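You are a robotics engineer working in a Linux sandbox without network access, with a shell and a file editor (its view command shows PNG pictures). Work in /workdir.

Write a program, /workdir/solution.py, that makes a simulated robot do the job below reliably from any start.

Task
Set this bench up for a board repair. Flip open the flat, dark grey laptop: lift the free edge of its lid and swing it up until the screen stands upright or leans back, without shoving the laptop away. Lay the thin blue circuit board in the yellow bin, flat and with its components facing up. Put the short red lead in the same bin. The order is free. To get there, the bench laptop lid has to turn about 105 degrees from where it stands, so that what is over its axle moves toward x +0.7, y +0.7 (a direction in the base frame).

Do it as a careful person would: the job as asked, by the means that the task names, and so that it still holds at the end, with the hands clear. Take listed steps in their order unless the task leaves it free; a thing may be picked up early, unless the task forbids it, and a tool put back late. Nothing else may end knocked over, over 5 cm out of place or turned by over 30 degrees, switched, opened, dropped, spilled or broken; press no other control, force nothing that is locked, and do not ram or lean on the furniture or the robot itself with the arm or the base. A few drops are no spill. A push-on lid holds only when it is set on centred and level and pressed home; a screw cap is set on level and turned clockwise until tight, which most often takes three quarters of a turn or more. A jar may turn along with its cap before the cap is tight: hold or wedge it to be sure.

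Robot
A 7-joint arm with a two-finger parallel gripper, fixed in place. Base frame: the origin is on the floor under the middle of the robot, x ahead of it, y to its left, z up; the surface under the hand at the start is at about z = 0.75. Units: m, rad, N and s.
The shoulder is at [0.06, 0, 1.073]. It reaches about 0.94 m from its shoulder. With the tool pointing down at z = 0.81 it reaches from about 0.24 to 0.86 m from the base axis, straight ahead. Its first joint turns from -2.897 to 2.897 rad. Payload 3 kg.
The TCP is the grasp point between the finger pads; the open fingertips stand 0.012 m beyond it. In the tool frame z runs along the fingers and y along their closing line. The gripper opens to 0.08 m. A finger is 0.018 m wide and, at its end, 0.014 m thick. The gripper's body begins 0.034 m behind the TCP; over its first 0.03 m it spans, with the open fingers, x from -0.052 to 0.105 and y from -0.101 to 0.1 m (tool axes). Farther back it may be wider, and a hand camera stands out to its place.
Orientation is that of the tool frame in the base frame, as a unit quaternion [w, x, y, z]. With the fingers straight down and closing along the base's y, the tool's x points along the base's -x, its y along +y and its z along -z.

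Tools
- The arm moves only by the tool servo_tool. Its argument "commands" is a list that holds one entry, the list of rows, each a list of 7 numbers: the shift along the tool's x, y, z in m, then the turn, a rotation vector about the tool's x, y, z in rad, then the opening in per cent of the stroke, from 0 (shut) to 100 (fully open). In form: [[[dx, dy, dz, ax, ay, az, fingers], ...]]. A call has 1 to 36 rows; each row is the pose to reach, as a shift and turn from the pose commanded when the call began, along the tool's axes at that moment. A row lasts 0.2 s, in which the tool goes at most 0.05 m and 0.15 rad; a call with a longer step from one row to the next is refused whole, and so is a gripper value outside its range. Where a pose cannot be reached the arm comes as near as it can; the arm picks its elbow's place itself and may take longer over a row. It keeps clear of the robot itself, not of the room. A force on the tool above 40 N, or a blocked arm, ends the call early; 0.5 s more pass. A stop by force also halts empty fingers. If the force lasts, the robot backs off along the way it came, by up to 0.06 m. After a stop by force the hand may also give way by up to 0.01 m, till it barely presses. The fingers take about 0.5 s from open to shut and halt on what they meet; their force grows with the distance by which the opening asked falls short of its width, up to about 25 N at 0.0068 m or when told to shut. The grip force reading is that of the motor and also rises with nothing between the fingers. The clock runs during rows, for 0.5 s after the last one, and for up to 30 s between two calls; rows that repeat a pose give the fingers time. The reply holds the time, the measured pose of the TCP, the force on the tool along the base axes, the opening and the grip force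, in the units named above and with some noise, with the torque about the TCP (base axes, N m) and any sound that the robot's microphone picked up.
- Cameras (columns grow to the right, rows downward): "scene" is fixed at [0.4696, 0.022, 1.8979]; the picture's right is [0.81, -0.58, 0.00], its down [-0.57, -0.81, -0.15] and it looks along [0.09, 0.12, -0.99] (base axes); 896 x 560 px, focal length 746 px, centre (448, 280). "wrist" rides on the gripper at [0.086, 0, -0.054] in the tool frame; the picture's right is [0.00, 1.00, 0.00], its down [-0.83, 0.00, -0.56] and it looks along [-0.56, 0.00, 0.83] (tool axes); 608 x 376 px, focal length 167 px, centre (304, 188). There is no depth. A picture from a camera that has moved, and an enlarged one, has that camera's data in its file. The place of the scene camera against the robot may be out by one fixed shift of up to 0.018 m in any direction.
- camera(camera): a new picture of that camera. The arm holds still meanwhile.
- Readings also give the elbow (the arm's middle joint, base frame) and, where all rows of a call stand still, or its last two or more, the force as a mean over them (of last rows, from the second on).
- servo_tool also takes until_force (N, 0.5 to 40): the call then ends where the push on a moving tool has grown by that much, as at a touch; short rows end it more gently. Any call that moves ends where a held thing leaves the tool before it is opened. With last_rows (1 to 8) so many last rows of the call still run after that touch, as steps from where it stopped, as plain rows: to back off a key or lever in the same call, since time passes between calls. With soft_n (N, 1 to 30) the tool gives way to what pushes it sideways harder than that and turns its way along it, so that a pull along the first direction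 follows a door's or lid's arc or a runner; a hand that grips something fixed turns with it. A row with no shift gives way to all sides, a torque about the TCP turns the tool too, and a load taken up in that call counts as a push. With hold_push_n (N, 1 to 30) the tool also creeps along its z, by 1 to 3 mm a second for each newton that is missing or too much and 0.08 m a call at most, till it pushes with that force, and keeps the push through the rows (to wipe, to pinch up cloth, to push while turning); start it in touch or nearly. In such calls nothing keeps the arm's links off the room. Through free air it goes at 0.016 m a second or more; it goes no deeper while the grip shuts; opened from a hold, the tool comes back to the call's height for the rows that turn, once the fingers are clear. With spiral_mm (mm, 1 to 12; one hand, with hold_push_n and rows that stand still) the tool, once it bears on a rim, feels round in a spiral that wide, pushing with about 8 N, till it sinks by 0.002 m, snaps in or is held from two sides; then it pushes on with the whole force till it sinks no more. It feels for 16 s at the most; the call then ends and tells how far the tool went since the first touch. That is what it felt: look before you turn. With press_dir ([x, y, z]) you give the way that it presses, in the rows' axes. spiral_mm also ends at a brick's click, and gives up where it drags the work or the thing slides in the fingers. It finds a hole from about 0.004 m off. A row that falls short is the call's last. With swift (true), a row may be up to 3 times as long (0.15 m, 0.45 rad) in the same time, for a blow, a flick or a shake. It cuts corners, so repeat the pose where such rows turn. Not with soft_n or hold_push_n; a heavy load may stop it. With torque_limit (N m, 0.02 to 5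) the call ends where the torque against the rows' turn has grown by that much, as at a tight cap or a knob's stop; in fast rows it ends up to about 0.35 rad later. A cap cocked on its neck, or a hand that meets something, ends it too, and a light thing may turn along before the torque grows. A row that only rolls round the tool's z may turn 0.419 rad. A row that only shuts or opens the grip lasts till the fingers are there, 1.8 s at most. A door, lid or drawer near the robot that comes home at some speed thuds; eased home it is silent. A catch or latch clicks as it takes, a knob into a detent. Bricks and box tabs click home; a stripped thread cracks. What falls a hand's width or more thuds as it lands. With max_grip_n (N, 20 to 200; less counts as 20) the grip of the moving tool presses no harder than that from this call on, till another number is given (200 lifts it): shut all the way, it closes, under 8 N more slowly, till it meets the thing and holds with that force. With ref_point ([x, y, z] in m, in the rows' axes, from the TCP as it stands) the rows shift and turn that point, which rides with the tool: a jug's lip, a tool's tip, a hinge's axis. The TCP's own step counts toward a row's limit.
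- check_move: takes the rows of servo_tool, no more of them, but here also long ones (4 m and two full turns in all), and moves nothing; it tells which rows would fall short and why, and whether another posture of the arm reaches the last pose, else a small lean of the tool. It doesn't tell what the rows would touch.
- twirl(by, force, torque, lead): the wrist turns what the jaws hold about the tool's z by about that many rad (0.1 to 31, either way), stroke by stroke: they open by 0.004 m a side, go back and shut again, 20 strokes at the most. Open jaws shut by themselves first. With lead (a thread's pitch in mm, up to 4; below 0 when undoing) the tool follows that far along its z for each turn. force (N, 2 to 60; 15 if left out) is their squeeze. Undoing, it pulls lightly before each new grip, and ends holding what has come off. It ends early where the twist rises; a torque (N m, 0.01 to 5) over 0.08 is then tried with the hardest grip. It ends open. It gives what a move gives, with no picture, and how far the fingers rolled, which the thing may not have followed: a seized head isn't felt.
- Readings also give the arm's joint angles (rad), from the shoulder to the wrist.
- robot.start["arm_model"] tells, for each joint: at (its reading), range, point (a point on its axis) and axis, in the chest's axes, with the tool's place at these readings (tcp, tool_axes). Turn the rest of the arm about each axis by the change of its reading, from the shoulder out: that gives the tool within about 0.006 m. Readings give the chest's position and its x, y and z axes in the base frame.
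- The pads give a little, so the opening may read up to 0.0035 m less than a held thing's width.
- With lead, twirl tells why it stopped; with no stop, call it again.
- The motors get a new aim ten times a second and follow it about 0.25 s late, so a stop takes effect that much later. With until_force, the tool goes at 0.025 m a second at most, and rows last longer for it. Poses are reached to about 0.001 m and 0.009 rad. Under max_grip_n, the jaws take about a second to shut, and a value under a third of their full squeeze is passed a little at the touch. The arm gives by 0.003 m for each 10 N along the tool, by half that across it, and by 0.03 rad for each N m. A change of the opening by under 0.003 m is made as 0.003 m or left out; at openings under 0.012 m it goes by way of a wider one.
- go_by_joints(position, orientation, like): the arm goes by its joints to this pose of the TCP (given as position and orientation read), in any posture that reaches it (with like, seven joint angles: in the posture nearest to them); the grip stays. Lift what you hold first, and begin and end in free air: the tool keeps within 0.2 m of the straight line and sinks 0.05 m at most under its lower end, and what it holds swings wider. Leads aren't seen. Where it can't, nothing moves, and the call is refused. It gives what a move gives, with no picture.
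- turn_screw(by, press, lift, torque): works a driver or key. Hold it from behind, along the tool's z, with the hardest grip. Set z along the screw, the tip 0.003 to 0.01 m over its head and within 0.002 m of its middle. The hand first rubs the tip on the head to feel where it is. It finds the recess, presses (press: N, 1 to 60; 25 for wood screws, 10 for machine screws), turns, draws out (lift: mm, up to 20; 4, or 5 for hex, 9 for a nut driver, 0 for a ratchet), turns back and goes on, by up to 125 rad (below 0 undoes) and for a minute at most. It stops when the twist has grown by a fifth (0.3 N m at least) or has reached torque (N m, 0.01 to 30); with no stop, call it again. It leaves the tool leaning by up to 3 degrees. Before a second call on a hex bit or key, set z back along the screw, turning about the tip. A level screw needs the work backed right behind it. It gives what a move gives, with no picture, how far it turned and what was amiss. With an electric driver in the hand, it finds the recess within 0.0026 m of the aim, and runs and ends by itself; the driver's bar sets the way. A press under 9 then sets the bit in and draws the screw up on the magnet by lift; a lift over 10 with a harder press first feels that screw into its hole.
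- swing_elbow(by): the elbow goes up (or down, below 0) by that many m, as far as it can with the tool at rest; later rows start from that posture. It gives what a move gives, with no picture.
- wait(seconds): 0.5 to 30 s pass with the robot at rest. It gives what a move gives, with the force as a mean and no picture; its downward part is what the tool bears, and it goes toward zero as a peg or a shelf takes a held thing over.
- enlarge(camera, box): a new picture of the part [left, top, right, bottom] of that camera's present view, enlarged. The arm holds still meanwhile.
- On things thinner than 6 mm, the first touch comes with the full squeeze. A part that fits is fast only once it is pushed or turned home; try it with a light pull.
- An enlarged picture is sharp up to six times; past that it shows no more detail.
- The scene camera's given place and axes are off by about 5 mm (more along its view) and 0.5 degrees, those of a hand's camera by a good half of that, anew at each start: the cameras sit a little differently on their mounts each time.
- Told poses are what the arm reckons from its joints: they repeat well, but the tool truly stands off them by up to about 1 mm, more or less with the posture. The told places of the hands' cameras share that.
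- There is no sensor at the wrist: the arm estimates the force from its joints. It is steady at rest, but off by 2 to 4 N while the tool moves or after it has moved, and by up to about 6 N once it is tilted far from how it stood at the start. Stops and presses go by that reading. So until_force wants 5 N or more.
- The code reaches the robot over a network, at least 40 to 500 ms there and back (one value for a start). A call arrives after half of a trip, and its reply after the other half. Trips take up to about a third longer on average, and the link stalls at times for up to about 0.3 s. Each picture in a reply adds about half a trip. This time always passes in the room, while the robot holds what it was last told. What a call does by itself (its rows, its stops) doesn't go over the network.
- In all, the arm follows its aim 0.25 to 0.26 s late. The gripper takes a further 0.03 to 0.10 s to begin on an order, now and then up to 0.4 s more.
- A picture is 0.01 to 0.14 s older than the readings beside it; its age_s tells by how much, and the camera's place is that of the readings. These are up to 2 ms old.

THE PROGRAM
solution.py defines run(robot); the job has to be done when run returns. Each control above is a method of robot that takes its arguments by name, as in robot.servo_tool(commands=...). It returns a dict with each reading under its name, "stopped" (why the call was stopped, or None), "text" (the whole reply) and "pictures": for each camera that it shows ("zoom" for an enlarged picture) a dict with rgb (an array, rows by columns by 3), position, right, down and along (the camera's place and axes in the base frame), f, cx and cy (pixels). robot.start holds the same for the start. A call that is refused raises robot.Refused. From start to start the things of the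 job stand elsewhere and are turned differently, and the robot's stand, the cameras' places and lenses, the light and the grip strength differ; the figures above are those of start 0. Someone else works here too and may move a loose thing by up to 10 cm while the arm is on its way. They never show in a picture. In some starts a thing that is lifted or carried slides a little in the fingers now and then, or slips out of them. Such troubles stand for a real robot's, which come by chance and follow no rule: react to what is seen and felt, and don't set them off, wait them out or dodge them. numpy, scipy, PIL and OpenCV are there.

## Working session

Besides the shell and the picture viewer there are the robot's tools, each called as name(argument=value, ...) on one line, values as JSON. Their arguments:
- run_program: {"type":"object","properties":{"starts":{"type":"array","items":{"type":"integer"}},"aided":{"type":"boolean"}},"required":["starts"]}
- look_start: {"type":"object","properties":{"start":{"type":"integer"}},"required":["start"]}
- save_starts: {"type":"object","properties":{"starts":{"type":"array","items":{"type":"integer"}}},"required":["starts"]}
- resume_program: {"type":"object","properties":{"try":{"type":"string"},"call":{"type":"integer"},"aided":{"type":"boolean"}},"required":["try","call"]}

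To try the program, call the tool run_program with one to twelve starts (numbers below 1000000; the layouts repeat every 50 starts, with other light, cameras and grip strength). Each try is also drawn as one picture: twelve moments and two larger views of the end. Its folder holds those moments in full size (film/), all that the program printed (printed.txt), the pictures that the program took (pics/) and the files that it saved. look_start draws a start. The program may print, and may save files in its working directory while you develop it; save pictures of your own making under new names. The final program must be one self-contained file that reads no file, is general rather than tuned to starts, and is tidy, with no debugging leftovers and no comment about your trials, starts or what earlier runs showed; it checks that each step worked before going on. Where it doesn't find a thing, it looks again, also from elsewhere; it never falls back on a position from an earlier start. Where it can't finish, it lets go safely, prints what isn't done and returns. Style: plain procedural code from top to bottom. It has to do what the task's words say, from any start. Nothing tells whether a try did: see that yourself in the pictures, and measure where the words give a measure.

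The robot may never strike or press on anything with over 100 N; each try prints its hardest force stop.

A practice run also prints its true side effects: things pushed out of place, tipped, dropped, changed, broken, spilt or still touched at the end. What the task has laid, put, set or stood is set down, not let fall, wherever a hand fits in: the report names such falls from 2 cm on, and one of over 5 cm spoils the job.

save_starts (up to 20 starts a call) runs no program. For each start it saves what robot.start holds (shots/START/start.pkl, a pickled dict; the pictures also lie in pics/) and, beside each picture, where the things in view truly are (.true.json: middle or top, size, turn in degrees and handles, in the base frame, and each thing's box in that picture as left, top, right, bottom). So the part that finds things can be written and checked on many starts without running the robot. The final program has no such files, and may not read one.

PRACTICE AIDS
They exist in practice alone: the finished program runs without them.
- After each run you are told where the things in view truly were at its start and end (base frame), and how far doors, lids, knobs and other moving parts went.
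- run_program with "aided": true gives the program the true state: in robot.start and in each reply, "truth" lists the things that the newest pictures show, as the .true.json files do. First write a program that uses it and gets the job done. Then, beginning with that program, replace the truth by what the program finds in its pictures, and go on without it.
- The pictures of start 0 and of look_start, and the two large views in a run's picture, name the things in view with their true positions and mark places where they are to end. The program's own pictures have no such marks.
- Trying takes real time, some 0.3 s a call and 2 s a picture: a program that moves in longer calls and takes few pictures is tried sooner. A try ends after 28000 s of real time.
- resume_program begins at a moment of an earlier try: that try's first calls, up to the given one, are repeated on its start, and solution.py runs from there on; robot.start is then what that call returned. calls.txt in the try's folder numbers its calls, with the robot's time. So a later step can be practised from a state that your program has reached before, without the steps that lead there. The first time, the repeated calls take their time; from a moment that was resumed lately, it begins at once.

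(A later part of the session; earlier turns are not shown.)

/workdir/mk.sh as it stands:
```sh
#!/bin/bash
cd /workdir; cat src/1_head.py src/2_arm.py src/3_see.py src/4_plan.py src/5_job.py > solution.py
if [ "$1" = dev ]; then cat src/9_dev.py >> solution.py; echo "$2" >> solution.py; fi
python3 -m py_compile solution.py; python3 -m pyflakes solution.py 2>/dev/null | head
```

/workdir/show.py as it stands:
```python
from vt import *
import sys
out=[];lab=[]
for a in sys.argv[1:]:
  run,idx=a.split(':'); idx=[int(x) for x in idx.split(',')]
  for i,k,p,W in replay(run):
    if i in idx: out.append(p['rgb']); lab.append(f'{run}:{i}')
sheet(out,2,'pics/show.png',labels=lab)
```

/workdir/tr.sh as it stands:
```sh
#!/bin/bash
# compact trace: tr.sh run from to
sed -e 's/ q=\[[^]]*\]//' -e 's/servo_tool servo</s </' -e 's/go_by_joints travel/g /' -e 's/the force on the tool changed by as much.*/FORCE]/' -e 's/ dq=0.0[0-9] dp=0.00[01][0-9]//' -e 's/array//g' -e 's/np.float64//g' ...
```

run_program(starts=[29,70,71,72,73,74,75,126,77,78,79,165], aided=true)

```text
start 29: the program ran to its end; ended at 188 s after 106 calls; force stops 0; side effects: none; picture: runs/028_start29/film.png
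truly, at the start (base frame, m): bench laptop lid middle [0.315, 0.491, 0.774], turned to -0.0 degrees (shut 0.0, open 125.0); motor driver board middle [0.477, 0.235, 0.756], turned 179.0 degrees; yellow parts bin 901 top [0.633, 0.399, 0.754], turned -37.0 degrees; red spliced lead middle [0.878, 0.09, 0.755], turned -161.0 degrees; yellow parts bin middle [0.633, 0.399, 0.81], turned -37.0 degrees
truly, at the end (base frame, m): bench laptop lid middle [0.417, 0.594, 0.883], turned to 105.0 degrees (shut 0.0, open 125.0); motor driver board middle [0.64, 0.397, 0.76], turned 143.0 degrees; yellow parts bin 901 top [0.633, 0.399, 0.754], turned -37.0 degrees; red spliced lead middle [0.588, 0.346, 0.759], turned 143.0 degrees; bench laptop middle [0.312, 0.491, 0.759], turned -46.0 degrees; yellow parts bin middle [0.633, 0.399, 0.81], turned -37.0 degrees
truly, parts that move: bench laptop lid turns from 0 (shut) to 125 (open) degrees: -0 at the start, -0 to 105 on the way, 105 at the end
The bench is set up.

start 70: the program ran to its end; ended at 145 s after 84 calls; force stops 0; side effects: none; picture: runs/028_start70/film.png
truly, at the start (base frame, m): bench laptop lid middle [0.318, 0.445, 0.774], turned to -0.0 degrees (shut 0.0, open 125.0); motor driver board middle [0.648, 0.089, 0.756], turned 168.0 degrees; yellow parts bin 901 top [0.636, 0.353, 0.754], turned -37.0 degrees; red spliced lead middle [0.815, 0.131, 0.755], turned 34.0 degrees
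truly, at the end (base frame, m): bench laptop lid middle [0.422, 0.549, 0.882], turned to 105.4 degrees (shut 0.0, open 125.0); motor driver board middle [0.644, 0.351, 0.76], turned 143.0 degrees; yellow parts bin 901 top [0.636, 0.353, 0.754], turned -37.0 degrees; red spliced lead middle [0.598, 0.299, 0.759], turned 143.0 degrees; bench laptop middle [0.318, 0.445, 0.759], turned -45.0 degrees; yellow parts bin middle [0.636, 0.353, 0.81], turned -37.0 degrees
truly, parts that move: bench laptop lid turns from 0 (shut) to 125 (open) degrees: -0 at the start, -0 to 105.4 on the way, 105.4 at the end
The bench is set up.

start 71: the program ran to its end; ended at 255 s after 143 calls; force stops 0; side effects: none; picture: runs/028_start71/film.png
truly, at the start (base frame, m): bench laptop lid middle [0.262, 0.389, 0.774], turned to -0.0 degrees (shut 0.0, open 125.0); motor driver board middle [0.685, 0.153, 0.756], turned -132.0 degrees; yellow parts bin 901 top [0.58, 0.297, 0.754], turned -37.0 degrees; red spliced lead middle [0.786, 0.112, 0.755], turned 77.0 degrees
truly, at the end (base frame, m): bench laptop lid middle [0.365, 0.493, 0.882], turned to 105.9 degrees (shut 0.0, open 125.0); motor driver board middle [0.587, 0.295, 0.76], turned 143.0 degrees; yellow parts bin 901 top [0.58, 0.297, 0.754], turned -37.0 degrees; red spliced lead middle [0.539, 0.242, 0.759], turned 144.0 degrees; bench laptop middle [0.259, 0.39, 0.759], turned -46.0 degrees; yellow parts bin middle [0.58, 0.297, 0.81], turned -37.0 degrees
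truly, parts that move: bench laptop lid turns from 0 (shut) to 125 (open) degrees: -0 at the start, -0 to 105.9 on the way, 105.9 at the end
Setback: stopped in row 4: the held thing left the tool; the commanded pose is now the measured one
Setback: stopped in row 4: the held thing left the tool; the commanded pose is now the measured one
Setback: stopped in row 4: the held thing left the tool; the commanded pose is now the measured one
The bench is set up.

start 72: the program ran to its end; ended at 217 s after 128 calls; force stops 0; side effects: none; picture: runs/028_start72/film.png
truly, at the start (base frame, m): bench laptop lid middle [0.368, 0.425, 0.774], turned to -0.0 degrees (shut 0.0, open 125.0); motor driver board middle [0.714, 0.114, 0.756], turned 15.0 degrees; yellow parts bin 901 top [0.687, 0.333, 0.754], turned -37.0 degrees; red spliced lead middle [0.917, 0.131, 0.755], turned 10.0 degrees
truly, at the end (base frame, m): bench laptop lid middle [0.472, 0.528, 0.883], turned to 105.2 degrees (shut 0.0, open 125.0); motor driver board middle [0.694, 0.33, 0.76], turned 143.0 degrees; yellow parts bin 901 top [0.687, 0.333, 0.754], turned -37.0 degrees; red spliced lead middle [0.644, 0.281, 0.759], turned -37.0 degrees; bench laptop middle [0.368, 0.425, 0.759], turned -45.0 degrees; yellow parts bin middle [0.687, 0.333, 0.81], turned -37.0 degrees
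truly, parts that move: bench laptop lid turns from 0 (shut) to 125 (open) degrees: -0 at the start, -0 to 105.2 on the way, 105.2 at the end
Setback: the board is not where it was seen
The bench is set up.

start 73: the program ran to its end; ended at 167 s after 99 calls; force stops 0; side effects: none; picture: runs/028_start73/film.png
truly, at the start (base frame, m): bench laptop lid middle [0.308, 0.427, 0.774], turned to -0.0 degrees (shut 0.0, open 125.0); motor driver board middle [0.438, 0.174, 0.756], turned -147.0 degrees; yellow parts bin 901 top [0.627, 0.335, 0.754], turned -37.0 degrees; red spliced lead middle [0.67, -0.096, 0.755], turned 105.0 degrees
truly, at the end (base frame, m): bench laptop lid middle [0.412, 0.531, 0.882], turned to 105.4 degrees (shut 0.0, open 125.0); motor driver board middle [0.634, 0.333, 0.76], turned 143.0 degrees; yellow parts bin 901 top [0.627, 0.335, 0.754], turned -37.0 degrees; red spliced lead middle [0.588, 0.279, 0.759], turned 141.0 degrees; bench laptop middle [0.308, 0.427, 0.759], turned -45.0 degrees; yellow parts bin middle [0.627, 0.335, 0.81], turned -37.0 degrees
truly, parts that move: bench laptop lid turns from 0 (shut) to 125 (open) degrees: -0 at the start, -0 to 105.4 on the way, 105.4 at the end
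The bench is set up.

start 74: the program ran to its end; ended at 204 s after 107 calls; force stops 0; side effects: none; picture: runs/028_start74/film.png
truly, at the start (base frame, m): bench laptop lid middle [0.404, 0.332, 0.774], turned to -0.0 degrees (shut 0.0, open 125.0); motor driver board middle [0.634, 0.031, 0.756], turned 96.0 degrees; yellow parts bin 901 top [0.722, 0.24, 0.754], turned -37.0 degrees; red spliced lead middle [0.868, -0.281, 0.755], turned 18.0 degrees
truly, at the end (base frame, m): bench laptop lid middle [0.507, 0.435, 0.883], turned to 105.0 degrees (shut 0.0, open 125.0); motor driver board middle [0.729, 0.237, 0.76], turned 143.0 degrees; yellow parts bin 901 top [0.722, 0.24, 0.754], turned -37.0 degrees; red spliced lead middle [0.678, 0.186, 0.759], turned -38.0 degrees; bench laptop middle [0.403, 0.332, 0.759], turned -45.0 degrees; yellow parts bin middle [0.722, 0.24, 0.81], turned -37.0 degrees
truly, parts that move: bench laptop lid turns from 0 (shut) to 125 (open) degrees: -0 at the start, -0 to 105 on the way, 105 at the end
Setback: the board is not where it was seen
The bench is set up.

start 75: the program ran to its end; ended at 259 s after 147 calls; force stops 0; side effects: none; picture: runs/028_start75/film.png
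truly, at the start (base frame, m): bench laptop lid middle [0.382, 0.368, 0.774], turned to -0.0 degrees (shut 0.0, open 125.0); motor driver board middle [0.767, 0.127, 0.756], turned -128.0 degrees; yellow parts bin 901 top [0.7, 0.276, 0.754], turned -37.0 degrees; red spliced lead middle [0.919, 0.008, 0.755], turned -118.0 degrees
truly, at the end (base frame, m): bench laptop lid middle [0.485, 0.471, 0.883], turned to 104.7 degrees (shut 0.0, open 125.0); motor driver board middle [0.706, 0.274, 0.76], turned 143.0 degrees; yellow parts bin 901 top [0.7, 0.276, 0.754], turned -37.0 degrees; red spliced lead middle [0.661, 0.219, 0.759], turned -37.0 degrees; bench laptop middle [0.382, 0.368, 0.759], turned -45.0 degrees; yellow parts bin middle [0.7, 0.276, 0.81], turned -37.0 degrees
truly, parts that move: bench laptop lid turns from 0 (shut) to 125 (open) degrees: -0 at the start, -0 to 104.7 on the way, 104.7 at the end
Setback: the board is not where it was seen
The bench is set up.

start 126: the program ran to its end; ended at 206 s after 100 calls; force stops 0; side effects: none; picture: runs/028_start126/film.png
truly, at the start (base frame, m): bench laptop lid middle [0.293, 0.35, 0.774], turned to -0.0 degrees (shut 0.0, open 125.0); motor driver board middle [0.484, 0.107, 0.756], turned -75.0 degrees; yellow parts bin 901 top [0.612, 0.258, 0.754], turned -37.0 degrees; red spliced lead middle [0.614, 0.038, 0.755], turned -102.0 degrees; yellow parts bin middle [0.612, 0.258, 0.81], turned -37.0 degrees
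truly, at the end (base frame, m): bench laptop lid middle [0.397, 0.453, 0.883], turned to 105.0 degrees (shut 0.0, open 125.0); motor driver board middle [0.593, 0.234, 0.76], turned -37.0 degrees; yellow parts bin 901 top [0.612, 0.258, 0.754], turned -37.0 degrees; red spliced lead middle [0.565, 0.19, 0.759], turned -34.0 degrees; bench laptop middle [0.293, 0.35, 0.759], turned -45.0 degrees; yellow parts bin middle [0.612, 0.258, 0.81], turned -37.0 degrees
truly, parts that move: bench laptop lid turns from 0 (shut) to 125 (open) degrees: -0 at the start, -0 to 105 on the way, 105 at the end
The bench is set up.

start 77: the program ran to its end; ended at 160 s after 96 calls; force stops 0; side effects: none; picture: runs/028_start77/film.png
truly, at the start (base frame, m): bench laptop lid middle [0.499, 0.307, 0.774], turned to -0.0 degrees (shut 0.0, open 125.0); motor driver board middle [0.595, 0.042, 0.756], turned 100.0 degrees; yellow parts bin 901 top [0.817, 0.215, 0.754], turned -37.0 degrees; red spliced lead middle [0.791, -0.036, 0.755], turned 152.0 degrees
truly, at the end (base frame, m): bench laptop lid middle [0.602, 0.41, 0.883], turned to 104.9 degrees (shut 0.0, open 125.0); motor driver board middle [0.824, 0.211, 0.76], turned 143.0 degrees; yellow parts bin 901 top [0.817, 0.215, 0.754], turned -37.0 degrees; red spliced lead middle [0.778, 0.159, 0.759], turned 143.0 degrees; bench laptop middle [0.499, 0.307, 0.759], turned -45.0 degrees; yellow parts bin middle [0.817, 0.215, 0.81], turned -37.0 degrees
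truly, parts that move: bench laptop lid turns from 0 (shut) to 125 (open) degrees: -0 at the start, -0 to 104.9 on the way, 104.9 at the end
Setback: stopped in row 4: the held thing left the tool; the commanded pose is now the measured one
The bench is set up.

start 78: the program ran to its end; ended at 170 s after 93 calls; force stops 0; side effects: none; picture: runs/028_start78/film.png
truly, at the start (base frame, m): bench laptop lid middle [0.371, 0.356, 0.774], turned to -0.0 degrees (shut 0.0, open 125.0); motor driver board middle [0.594, 0.061, 0.756], turned -179.0 degrees; yellow parts bin 901 top [0.689, 0.264, 0.754], turned -37.0 degrees; red spliced lead middle [0.808, 0.107, 0.755], turned -174.0 degrees
truly, at the end (base frame, m): bench laptop lid middle [0.473, 0.459, 0.883], turned to 104.5 degrees (shut 0.0, open 125.0); motor driver board middle [0.696, 0.26, 0.76], turned 143.0 degrees; yellow parts bin 901 top [0.689, 0.264, 0.754], turned -37.0 degrees; red spliced lead middle [0.653, 0.211, 0.759], turned 143.0 degrees; bench laptop middle [0.37, 0.357, 0.759], turned -45.0 degrees; yellow parts bin middle [0.689, 0.264, 0.81], turned -37.0 degrees
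truly, parts that move: bench laptop lid turns from 0 (shut) to 125 (open) degrees: -0 at the start, -0 to 104.5 on the way, 104.5 at the end
Setback: the board is not where it was seen
The bench is set up.

start 79: the program ran to its end; ended at 172 s after 101 calls; force stops 0; side effects: none; picture: runs/028_start79/film.png
truly, at the start (base frame, m): bench laptop lid middle [0.315, 0.491, 0.774], turned to -0.0 degrees (shut 0.0, open 125.0); motor driver board middle [0.477, 0.235, 0.756], turned 179.0 degrees; yellow parts bin 901 top [0.633, 0.399, 0.754], turned -37.0 degrees; red spliced lead middle [0.878, 0.09, 0.755], turned -161.0 degrees
truly, at the end (base frame, m): bench laptop lid middle [0.418, 0.594, 0.883], turned to 105.0 degrees (shut 0.0, open 125.0); motor driver board middle [0.64, 0.398, 0.76], turned 143.0 degrees; yellow parts bin 901 top [0.633, 0.399, 0.754], turned -37.0 degrees; red spliced lead middle [0.588, 0.347, 0.759], turned 143.0 degrees; bench laptop middle [0.314, 0.491, 0.759], turned -45.0 degrees; yellow parts bin middle [0.633, 0.399, 0.81], turned -37.0 degrees
truly, parts that move: bench laptop lid turns from 0 (shut) to 125 (open) degrees: -0 at the start, -0 to 105 on the way, 105 at the end
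The bench is set up.

start 165: the program ran to its end; ended at 173 s after 100 calls; force stops 0; side effects: none; picture: runs/028_start165/film.png
truly, at the start (base frame, m): bench laptop lid middle [0.48, 0.326, 0.774], turned to -0.0 degrees (shut 0.0, open 125.0); motor driver board middle [0.61, 0.025, 0.756], turned 26.0 degrees; yellow parts bin 901 top [0.798, 0.234, 0.754], turned -37.0 degrees; red spliced lead middle [0.892, 0.091, 0.755], turned 15.0 degrees
truly, at the end (base frame, m): bench laptop lid middle [0.582, 0.428, 0.883], turned to 104.2 degrees (shut 0.0, open 125.0); motor driver board middle [0.803, 0.232, 0.76], turned 143.0 degrees; yellow parts bin 901 top [0.798, 0.234, 0.754], turned -37.0 degrees; red spliced lead middle [0.754, 0.174, 0.759], turned 143.0 degrees; bench laptop middle [0.48, 0.326, 0.759], turned -45.0 degrees; yellow parts bin middle [0.798, 0.234, 0.81], turned -37.0 degrees
truly, parts that move: bench laptop lid turns from 0 (shut) to 125 (open) degrees: -0 at the start, -0 to 104.2 on the way, 104.2 at the end
The bench is set up.
```

```bash
cd /workdir; python3 st.py 028 | cut -c1-330; for r in 72 74 75 78; do echo $r; ./tr.sh 028_start$r | grep -B8 SETBACK | cut -c1-170; done
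```

```text
028_start71 15 # SETBACK stopped in row 4: the held thing left the tool; the commanded pose is now the measured one
028_start71 29 # SETBACK stopped in row 4: the held thing left the tool; the commanded pose is now the measured one
028_start71 43 # SETBACK stopped in row 4: the held thing left the tool; the commanded pose is now the measured one
028_start72 29 # SETBACK the board is not where it was seen
028_start74 10 # SETBACK the board is not where it was seen
028_start75 29 # SETBACK the board is not where it was seen
028_start77 17 # SETBACK stopped in row 4: the held thing left the tool; the commanded pose is now the measured one
028_start78 10 # SETBACK the board is not where it was seen
('lid', 'crack', 'True', '') 12 low [(0.94, '028_start79:87'), (0.95, '028_start29:92')] hi 0.99 | worst [(1.8, '028_start75:133'), (-0.94, '028_start79:87'), (3.0, '028_start165:86')]
('lid', 'open', 'True', '') 24 low [(0.92, '028_start79:101'), (0.92, '028_start79:95')] hi 0.99 | worst [(1.3, '028_start29:106'), (-0.03, '028_start71:137'), (3.3, '028_start165:100')]
('lid', 'shut', 'True', '') 12 low [(0.94, '028_start29:82'), (0.97, '028_start79:77')] hi 0.99 | worst [(3.0, '028_start72:104'), (-0.25, '028_start79:77'), (3.5, '028_start165:76')]
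('locate', 'bin', 'False', 'hi') 8 low [(0.75, '028_start71:91'), (0.77, '028_start70:58')] hi 0.8 | worst [(0, '028_start126:96'), (0, '028_start126:96'), (0, '028_start126:96')]
('locate', 'bin', 'True', 'hi') 95 low [(0.8, '028_start70:31'), (0.81, '028_start126:98')] hi 0.99 | worst [(8.7, '028_start70:31'), (7.3, '028_start165:51'), (2.8, '028_start165:5')]
('locate', 'board', 'True', 'hi') 62 low [(0.65, '028_start75:3'), (0.76, '028_start71:47')] hi 0.99 | worst [(3.1, '028_start78:3'), (2.8, '028_start71:3'), (1.3, '028_start71:19')]
('locate', 'board', 'True', 'lo') 31 low [(0.76, '028_start75:27'), (0.76, '028_start75:55')] hi 0.9 | worst [(1.6, '028_start79:10'), (1.3, '028_start73:8'), (0.7, '028_start70:8')]
('locate', 'laptop', 'True', 'hi') 12 low [(0.93, '028_start79:3'), (0.95, '028_start29:3')] hi 0.99 | worst [(4.6, '028_start165:3'), (6.7, '028_start79:3'), (0.5, '028_start165:3')]
('locate', 'lead', 'True', 'hi') 54 low [(0.83, '028_start73:3'), (0.89, '028_start77:94')] hi 1.0 | worst [(5.4, '028_start79:3'), (3.3, '028_start70:3'), (0.9, '028_start165:51')]
('locate', 'lead', 'True', 'lo') 20 low [(0.78, '028_start74:42'), (0.8, '028_start165:54')] hi 0.9 | worst [(1.1, '028_start29:36'), (1.5, '028_start74:61'), (1.0, '028_start165:54')]
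('settle', 'bin', '', '') 24 low [(0.28, '028_start73:38'), (0.29, '028_start165:18')] hi 0.36 | worst [(2.9, '028_start70:48'), (2.2, '028_start77:34'), (0.7, '028_start75:111')]
('settle', 'board', '', '') 26 low [(0.0, '028_start75:29'), (0.09, '028_start78:10')] hi 0.93 | worst [(72.3, '028_start78:10'), (90.7, '028_start75:29'), (5.1, '028_start72:29')]
('settle', 'laptop', '', '') 12 low [(0.91, '028_start29:84'), (0.92, '028_start79:79')] hi 0.99 | worst [(1.4, '028_start73:77'), (2.7, '028_start165:78'), (0.5, '028_start29:84')]
('settle', 'lead', '', '') 18 low [(0.67, '028_start74:44'), (0.73, '028_start29:41')] hi 0.88 | worst [(2.3, '028_start79:57'), (1.7, '028_start74:44'), (1.1, '028_start165:56')]
72
   # plan_grasp board {'place': ([0.7043, 0.118 , 0.7642]), 'opening': (0.022), 'fit': True} [-0.066   0.0227 -0.9976] (0.0s)
25 s <set_grip<hover_over<stow t=39.9 p=[0.6845, 0.0375, 0.9696] F=[-0.4, 0.5, 0.7] op=0.0224
26 g <hover_over<stow t=42.4 p=[0.704, 0.1185, 0.834] F=[0.4, 0.5, 2.0] op=0.0224
27 camera look<hover_over<stow
   # locate board True err 0.0 0.2 0.1 share 0.82 z=0.08 (0.3s)
28 s <move<hover_over<stow t=44.0 p=[0.7038, 0.1181, 0.7842] F=[1.9, 1.7, 3.0] op=0.0224
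29 camera look<hover_over<stow
   # settle board err -29.9 -37.1 -5.1 share 0.14 gap 19.0
   # SETBACK the board is not where it was seen
74
   # plan_grasp board {'place': ([ 0.608 , -0.0021,  0.7642]), 'opening': (0.022), 'fit': True} [ 0.0063 -0.0695 -0.9976] (0.0s)
6 s <set_grip<hover_over<stow t=15.6 p=[0.5896, -0.011, 0.9696] F=[-0.3, -0.5, 0.3] op=0.0221
7 g <hover_over<stow t=17.6 p=[0.6084, -0.0021, 0.8346] F=[-0.4, -1.6, 0.3] op=0.0221
8 camera look<hover_over<stow
   # locate board True err 0.7 0.1 -0.4 share 0.81 z=0.08 (0.3s)
9 s <move<hover_over<stow t=19.8 p=[0.6082, -0.0018, 0.7843] F=[0.5, -0.3, 0.7] op=0.0221
10 camera look<hover_over<stow
   # settle board err 60.7 42.6 -0.6 share 0.16 gap 13.7
   # SETBACK the board is not where it was seen
75
   # plan_grasp board {'place': ([ 0.762 , -0.0102,  0.7642]), 'opening': (0.022), 'fit': True} [ 0.0668  0.0202 -0.9976] (0.0s)
25 s <set_grip<hover_over<stow t=44.8 p=[0.6847, -0.034, 0.9701] F=[2.8, 1.7, -0.8] op=0.0216
26 g <hover_over<stow t=49.3 p=[0.7624, -0.0101, 0.834] F=[3.0, -0.4, -0.4] op=0.0216
27 camera look<hover_over<stow
   # locate board True err 0.4 -0.6 0.2 share 0.76 z=0.08 (0.3s)
28 s <move<hover_over<stow t=51.3 p=[0.7618, -0.0106, 0.7845] F=[2.9, -0.5, 1.3] op=0.0216
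29 camera look<hover_over<stow
   # settle board err -43.2 90.7 1.9 share 0.00 gap 0.0
   # SETBACK the board is not where it was seen
78
   # plan_grasp board {'place': ([0.6239, 0.0324, 0.7642]), 'opening': (0.022), 'fit': True} [ 0.0698  0.0007 -0.9976] (0.0s)
6 s <set_grip<hover_over<stow t=13.2 p=[0.5482, 0.0179, 0.9697] F=[0.1, -0.3, -3.1] op=0.0223
7 g <hover_over<stow t=17.2 p=[0.6244, 0.0324, 0.8344] F=[1.2, -0.2, -0.5] op=0.0223
8 camera look<hover_over<stow
   # locate board True err 0.3 0.5 -0.1 share 0.81 z=0.08 (0.2s)
9 s <move<hover_over<stow t=18.9 p=[0.6239, 0.0321, 0.7836] F=[0.9, 1.1, -0.3] op=0.0223
10 camera look<hover_over<stow
   # settle board err 72.3 -47.2 3.5 share 0.09 gap 4.3
   # SETBACK the board is not where it was seen
```

```bash
cd /workdir && ./tr.sh 028_start71 4 62 | grep -v -e calibrate -e "camera look" -e "locate bin" | cut -c1-190; cat runs/023_start26/printed.txt; grep -h "SETBACK" runs/01[4-9]*/trace.txt runs/02*/trace.txt | cut -c1-80 | sort | uniq -c
```

```text
4 g <look_at<find<stow t=10.0 p=[0.6442, 0.1097, 0.9702] F=[-0.3, 1.3, 0.9] op=0.0799
   # locate board True err 0.5 0.7 0.1 share 0.78 z=0.22 (0.3s)
   # plan_grasp board {'place': ([0.7267, 0.1565, 0.7642]), 'opening': (0.022), 'fit': np.False_} [-0.0466 -0.0519 -0.9976] (0.0s)
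6 s <set_grip<hover_over<stow t=15.0 p=[0.6454, 0.1088, 0.97] F=[0.6, 2.1, 0.9] op=0.0221
7 g <hover_over<stow t=16.8 p=[0.7265, 0.1563, 0.8341] F=[-1.8, 1.2, -0.7] op=0.0221
   # locate board True err 1.5 0.3 0.5 share 0.82 z=0.08 (0.3s)
9 s <move<hover_over<stow t=18.8 p=[0.727, 0.1564, 0.784] F=[0.4, 1.0, 0.5] op=0.0221
   # settle board err 1.8 0.4 0.5 share 0.88 gap 1.6
11 s <move<pick_up<stow t=20.8 p=[0.7272, 0.1566, 0.7693] F=[0.4, 1.1, 2.0] op=0.0221
12 s <feel<pick_up<stow t=23.4 p=[0.7271, 0.1566, 0.7654] F=[1.9, 1.3, 2.0] op=0.0221 [stopped: stopped in row 9: FORCE]
13 s <move<pick_up<stow t=24.3 p=[0.7261, 0.1563, 0.7657] F=[1.5, 1.6, 0.9] op=0.0221
14 s <set_grip<pick_up<stow t=25.9 p=[0.727, 0.1566, 0.7661] F=[1.5, 1.8, 1.0] op=0.0071
15 s <move<pick_up<stow t=27.3 p=[0.7264, 0.1563, 0.809] F=[1.2, 0.8, -0.8] op=0.0 [stopped: stopped in row 4: the held thing left the tool; the commanded pose is now the measured one]
   # SETBACK stopped in row 4: the held thing left the tool; the commanded pose is now the measured one
16 s <back_off<back_off t=28.6 p=[0.7262, 0.1566, 0.8406] F=[2.2, 1.5, -1.4] op=0.0
17 s <set_grip<let_go<stow t=30.4 p=[0.7261, 0.1566, 0.8403] F=[2.2, 1.5, -1.5] op=0.0799
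18 g <look_at<find<stow t=32.0 p=[0.684, 0.114, 0.9698] F=[0.7, 1.4, 1.0] op=0.0799
   # locate board True err 0.4 0.2 -1.3 share 0.78 z=0.22 (0.3s)
   # plan_grasp board {'place': ([0.7275, 0.1587, 0.7642]), 'opening': (0.022), 'fit': np.False_} [-0.0469 -0.0516 -0.9976] (0.0s)
20 s <set_grip<hover_over<stow t=36.0 p=[0.6841, 0.1139, 0.9701] F=[0.3, 1.5, 0.8] op=0.0221
21 g <hover_over<stow t=37.6 p=[0.7277, 0.1594, 0.8342] F=[1.5, 2.2, 0.8] op=0.0221
   # locate board True err 0.9 0.1 -0.5 share 0.84 z=0.08 (0.3s)
23 s <move<hover_over<stow t=39.7 p=[0.7275, 0.1592, 0.7846] F=[1.0, 2.3, 0.9] op=0.0221
   # settle board err 0.9 -0.4 -0.4 share 0.88 gap 1.5
25 s <move<pick_up<stow t=41.7 p=[0.7278, 0.1591, 0.7693] F=[0.4, 2.1, 0.7] op=0.0221
26 s <feel<pick_up<stow t=44.0 p=[0.7276, 0.159, 0.7656] F=[0.2, 2.6, 2.5] op=0.0221 [stopped: stopped in row 8: FORCE]
27 s <move<pick_up<stow t=45.0 p=[0.7275, 0.1593, 0.7659] F=[0.0, 2.3, 0.2] op=0.0221
28 s <set_grip<pick_up<stow t=46.5 p=[0.7278, 0.158, 0.7658] F=[0.5, 2.6, 0.7] op=0.0071
29 s <move<pick_up<stow t=47.9 p=[0.7277, 0.1583, 0.8068] F=[0.4, 0.3, 1.1] op=0.0 [stopped: stopped in row 4: the held thing left the tool; the commanded pose is now the measured one]
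   # SETBACK stopped in row 4: the held thing left the tool; the commanded pose is now the measured one
30 s <back_off<back_off t=49.2 p=[0.7276, 0.158, 0.8398] F=[0.3, 1.6, 1.2] op=0.0
31 s <set_grip<let_go<stow t=51.0 p=[0.7278, 0.1582, 0.8398] F=[0.5, 1.6, 1.3] op=0.0799
32 g <look_at<find<stow t=52.6 p=[0.6852, 0.1158, 0.9697] F=[1.4, 2.4, -0.4] op=0.0799
   # locate board True err -0.3 1.2 -0.6 share 0.78 z=0.22 (0.3s)
   # plan_grasp board {'place': ([0.7287, 0.1593, 0.7642]), 'opening': (0.022), 'fit': np.False_} [-0.0472 -0.0513 -0.9976] (0.0s)
34 s <set_grip<hover_over<stow t=56.6 p=[0.6854, 0.1154, 0.9697] F=[0.6, 2.7, -1.1] op=0.0218
35 g <hover_over<stow t=58.2 p=[0.7287, 0.159, 0.8335] F=[-0.2, 0.8, 2.0] op=0.0218
   # locate board True err -0.0 0.7 0.1 share 0.84 z=0.08 (0.2s)
37 s <move<hover_over<stow t=60.2 p=[0.7285, 0.159, 0.784] F=[0.8, 1.2, 0.4] op=0.0218
   # settle board err 0.0 0.4 0.1 share 0.88 gap 1.5
39 s <move<pick_up<stow t=62.2 p=[0.7289, 0.1591, 0.7691] F=[1.8, 1.1, 2.0] op=0.0218
40 s <feel<pick_up<stow t=64.7 p=[0.7291, 0.1592, 0.7657] F=[1.1, 1.5, 3.2] op=0.0221 [stopped: stopped in row 8: FORCE]
41 s <move<pick_up<stow t=65.6 p=[0.7291, 0.1592, 0.7658] F=[1.3, 1.4, 2.3] op=0.0218
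42 s <set_grip<pick_up<stow t=67.2 p=[0.7291, 0.1592, 0.766] F=[1.3, 1.3, 1.8] op=0.0071
43 s <move<pick_up<stow t=68.6 p=[0.7281, 0.1594, 0.8098] F=[1.6, -0.2, -0.2] op=0.0 [stopped: stopped in row 4: the held thing left the tool; the commanded pose is now the measured one]
   # SETBACK stopped in row 4: the held thing left the tool; the commanded pose is now the measured one
44 s <back_off<back_off t=69.9 p=[0.7277, 0.1594, 0.8397] F=[0.7, 1.8, 0.1] op=0.0
45 s <set_grip<let_go<stow t=71.7 p=[0.728, 0.1595, 0.8402] F=[0.9, 1.9, -0.1] op=0.0799
46 g <look_at<find<stow t=73.3 p=[0.6856, 0.1164, 0.9703] F=[-0.3, 0.9, 1.3] op=0.0799
   # locate board True err 0.7 0.7 -0.4 share 0.76 z=0.22 (0.3s)
   # plan_grasp board {'place': ([0.7297, 0.1586, 0.7642]), 'opening': (0.022), 'fit': np.False_} [-0.0488 -0.0498 -0.9976] (0.0s)
48 s <set_grip<hover_over<stow t=77.3 p=[0.6858, 0.1166, 0.97] F=[-0.1, 0.9, 1.4] op=0.0218
49 g <hover_over<stow t=78.9 p=[0.7294, 0.1589, 0.8335] F=[0.8, 1.0, 1.1] op=0.0218
   # locate board True err 1.2 0.1 -0.2 share 0.84 z=0.08 (0.3s)
51 s <move<hover_over<stow t=81.0 p=[0.7297, 0.159, 0.7838] F=[2.1, 0.8, 1.1] op=0.0218
   # settle board err 1.2 0.1 -0.2 share 0.88 gap 1.0
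53 s <move<pick_up<stow t=82.9 p=[0.7296, 0.1588, 0.7686] F=[1.8, 0.2, 1.3] op=0.0218
54 s <feel<pick_up<stow t=85.2 p=[0.73, 0.1586, 0.7656] F=[0.8, 2.5, 2.4] op=0.0218 [stopped: stopped in row 8: FORCE]
55 s <move<pick_up<stow t=86.2 p=[0.7301, 0.1587, 0.7656] F=[0.8, 2.4, 2.2] op=0.0218
56 s <set_grip<pick_up<stow t=87.7 p=[0.73, 0.1588, 0.7658] F=[0.0, 2.9, 1.9] op=0.0071
57 s <move<pick_up<stow t=89.7 p=[0.7294, 0.1581, 0.8342] F=[0.6, 1.7, 0.1] op=0.0071
   # check_hold ok False fit None load centre [0.03   0.028  0.0155] true [0.0297 0.0295 0.0113] tilt 0 (0.0s)
   # plan_set_down None None (0.0s)
59 g <lay_on_bench<stow t=91.8 p=[0.7201, 0.1287, 0.8341] F=[1.9, 1.7, -1.7] op=0.0071
60 s <move<lay_on_bench<stow t=93.6 p=[0.7205, 0.1289, 0.7692] F=[1.0, 1.4, 0.9] op=0.0071
61 s <feel<lay_on_bench<stow t=96.0 p=[0.7208, 0.1291, 0.7659] F=[0.2, 1.4, 1.5] op=0.0071 [stopped: stopped in row 7: FORCE]
62 s <set_grip<let_go<lay_on_bench t=97.5 p=[0.7209, 0.1291, 0.7659] F=[0.4, 1.5, 1.3] op=0.0221
Setback: stopped in row 6: the held thing left the tool; the commanded pose is now the measured one
Setback: the held thing left the tool; the commanded pose is now the measured one
The bench is set up.
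      5    # SETBACK stopped in row 4: the held thing left the tool; the commanded pose 
      1    # SETBACK stopped in row 5: the held thing left the tool; the commanded pose 
      3    # SETBACK stopped in row 6: the held thing left the tool; the commanded pose 
      5    # SETBACK the bin is not in sight
      8    # SETBACK the bin was not where it had been seen
     10    # SETBACK the board is not where it was seen
      3    # SETBACK the held thing left the tool; the commanded pose is now the measure
     18    # SETBACK the laptop's lid can't be made out
      4    # SETBACK the lead is not where it was seen
```

```bash
cd /workdir && python3 show.py 028_start71:10,24,38,52,58,72 2>&1 | tail -3
```

```text
(no output)
```

View /workdir/pics/show.png

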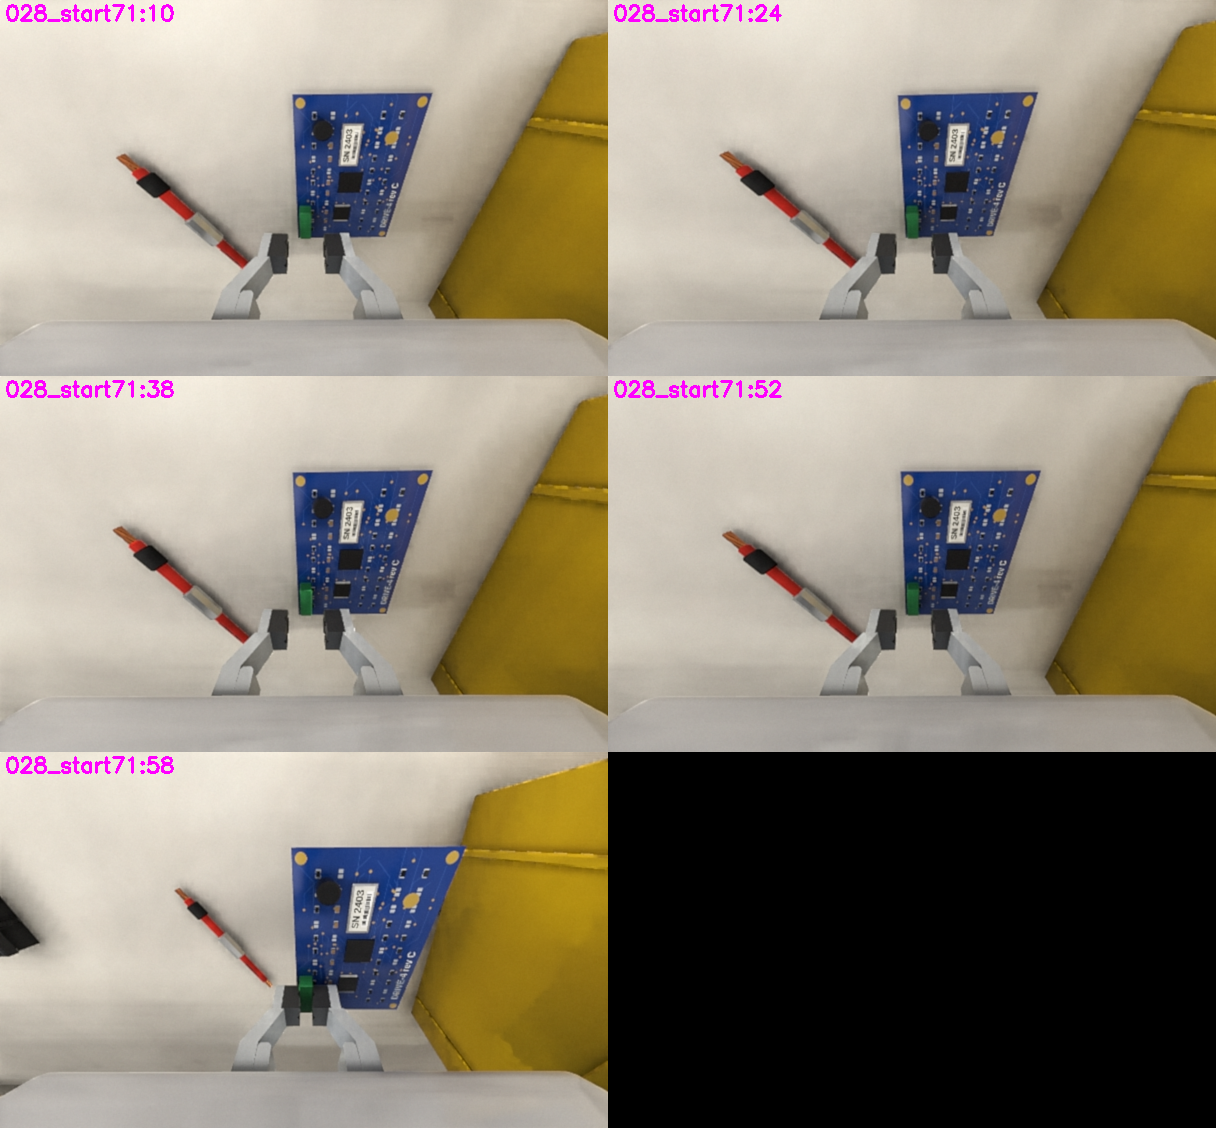

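```bash
cd /workdir && ./mk.sh && diff solution_023.py solution.py; awk 'length>120' solution.py; grep -n -i -E "truth|pickle|open\(|trial|debug|start [0-9]" solution.py; md5sum solution.py
```

```text
336a337,338
>         goal = posture(place, frame, ARM["joints"])
>     if goal is None:
671c673
<     return sorted((spot for spot in spots if clearance(spot, boxes) > 0.085),
---
>     return sorted((spot for spot in spots if clearance(spot, boxes) > 0.045),
675a678,683
> def lands_clear(place, frame, points, boxes, margin, joints=None):
>     """Whether the hand can come straight down to a pose, and its points keep a margin from the boxes."""
>     way = [(place + HOVER * UP, frame), (place, frame)]
>     return arm_fits(way, boxes, joints) and room(way, points, boxes) > margin
> 
> 
683,684c691,692
<         way, rest = [(place + HOVER * UP, frame), (place, frame)], np.r_[spot, pose[3] + swing]
<         if arm_fits(way, boxes, seed) and room(way, points, boxes) > 0.012 and plan_grasp(name, rest, only_fit=True):
---
>         rest = np.r_[spot, pose[3] + swing]
>         if lands_clear(place, frame, points, boxes, 0.012, seed) and plan_grasp(name, rest, only_fit=True):
691c699,704
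<     boxes, points, body = obstacles(but=[name]), hand_points(0), to_world(pose, skin(*bounds(name)))
---
>     boxes = obstacles(but=[name, "bin"]) + bin_walls(0)
>     points, body = hand_points(0), to_world(pose, skin(*bounds(name)))
>     outward, toward = bearing(pose[:3] - ARM["point"][0]), bearing(open_spots(name, pose)[0] - pose[:3])
>     shifts = [0.06 * heading(toward + swing) for swing in (0, -0.5, 0.5, -1, 1, -1.5, 1.5)]
>     shifts = [shift for shift in shifts if to_local(WORLD["edge"], pose[:3] + shift)[0] > 0.05
>               and clearance(np.vstack([body + shift / 2, body + shift]), boxes) > 0.005]
694,696c707,711
<     outward = bearing(pose[:3] - ARM["point"][0])
<     frames = [turn(lean * heading(outward + way - np.pi / 2)) @ tool_frame(outward + yaw) for lean, way, yaw
<               in product(np.radians([5, 17, 30, 44]), (0, 0.4, -0.4, 0.9, -0.9), np.arange(-12, 12) * np.pi / 12)]
---
>     costs = [np.linalg.norm(spot - pose[:3] - 0.03 * heading(toward)) + WORLD["dragged"].count((name, index))
>              for index, spot in enumerate(spots)]
>     leans, ways = np.radians([5, 17, 24, 30, 37, 44]), (0, 0.4, -0.4, 0.9, -0.9, 1.4, -1.4, 1.8, -1.8)
>     frames = [turn(lean * heading(outward + way - np.pi / 2)) @ tool_frame(outward + yaw)
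>               for lean, way, yaw in product(leans, ways, np.arange(-12, 12) * np.pi / 12)]
698,701c713,716
<     for goal, swing in product(open_spots(name, pose)[:1], (0, -0.5, 0.5, -1, 1)):
<         shift = 0.06 * heading(bearing(goal - pose[:3]) + swing)
<         if (to_local(WORLD["edge"], pose[:3] + shift)[0] < 0.05
<                 or clearance(np.vstack([body + shift / 2, body + shift]), boxes) < 0.005):
---
>     for index, frame in product(np.argsort(costs), frames):
>         tips = skin([-0.009, -0.01, TIP], [0.009, 0.01, TIP], 0.002) @ frame.T
>         place = spots[index] + 0.8 * SIZE[name][2] * UP - tips[tips[:, 2] < tips[:, 2].min() + 0.002].mean(0)
>         if not lands_clear(place, frame, points, boxes, 0.005):
703,708c718,720
<         for spot, frame in product(sorted(spots, key=lambda spot: np.linalg.norm(spot - pose[:3] - shift / 2)), frames):
<             tips = skin([-0.009, -0.01, TIP], [0.009, 0.01, TIP], 0.002) @ frame.T
<             place = spot + 0.8 * SIZE[name][2] * UP - tips[tips[:, 2] < tips[:, 2].min() + 0.002].mean(0)
<             way = [(p, frame) for p in (place, place + HOVER * UP, place + shift, place + shift + HOVER * UP)]
<             if arm_fits(way, boxes) and room(way, points, boxes) > 0.005:
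<                 return dict(name=name, number=None, place=place, frame=frame, opening=0, shift=shift)
---
>         for shift in shifts:
>             if lands_clear(place + shift, frame, points, boxes, 0.005):
>                 return dict(name=name, number=None, index=index, place=place, frame=frame, opening=0, shift=shift)
736a749
>             footprint = (floor + hang) * [1, 1, 0] + (BENCH + BIN_FLOOR) * UP
738c751
<                     + 0.01 * (clearance(floor + hang, contents) < 0.003))
---
>                     + 0.01 * (clearance(footprint, contents) < 0.003))
788,789c801,803
<     places = to_world(edge, grid(depths, sides).reshape(-1, 3)) + height * UP
<     for place in sorted(places, key=lambda place: np.linalg.norm(place - target[:3])):
---
>     spots = to_world(edge, grid(depths, sides).reshape(-1, 3))
>     for farther, spot in product((0, 0.04, 0.1), sorted(spots, key=lambda spot: np.linalg.norm(spot - target[:3]))):
>         place = spot + farther * heading(edge[3]) + height * UP
881a896
>     WORLD["dragged"].append((touch["name"], touch["index"]))
997,1002d1011
< def free_hand(robot):
<     if holding():
<         lay_on_bench(robot)
<     return True
< 
< 
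1104a1114,1124
> def free_hand(robot):
>     """Lay a thing that is still held on the bench, at worst straight under the hand."""
>     if holding():
>         persist(robot, 1, lay_on_bench)
>     if holding():
>         feel(robot, (BENCH - ARM["place"][2]) * UP, 0.004)
>         WORLD[ARM["held"]["name"]] = np.r_[ARM["place"][:2], BENCH, 0]
>         let_go(robot, ARM["held"]["opening"])
>         back_off(robot)
> 
> 
1114,1115c1134
<             elif not persist(robot, 3, free_hand):
<                 break
---
>             free_hand(robot)
1121c1140
<     WORLD.update(missed=[], slid=[], fallen=set(), pries=0, lid=0.0)
---
>     WORLD.update(missed=[], slid=[], dragged=[], fallen=set(), pries=0, lid=0.0)
1125,1128d1143
<     if holding():
<         feel(robot, (BENCH - ARM["place"][2]) * UP, 0.004)
<         let_go(robot, ARM["held"]["opening"])
<         back_off(robot)
b954422ffd33c816ea4e72d8f55afd56  solution.py
```

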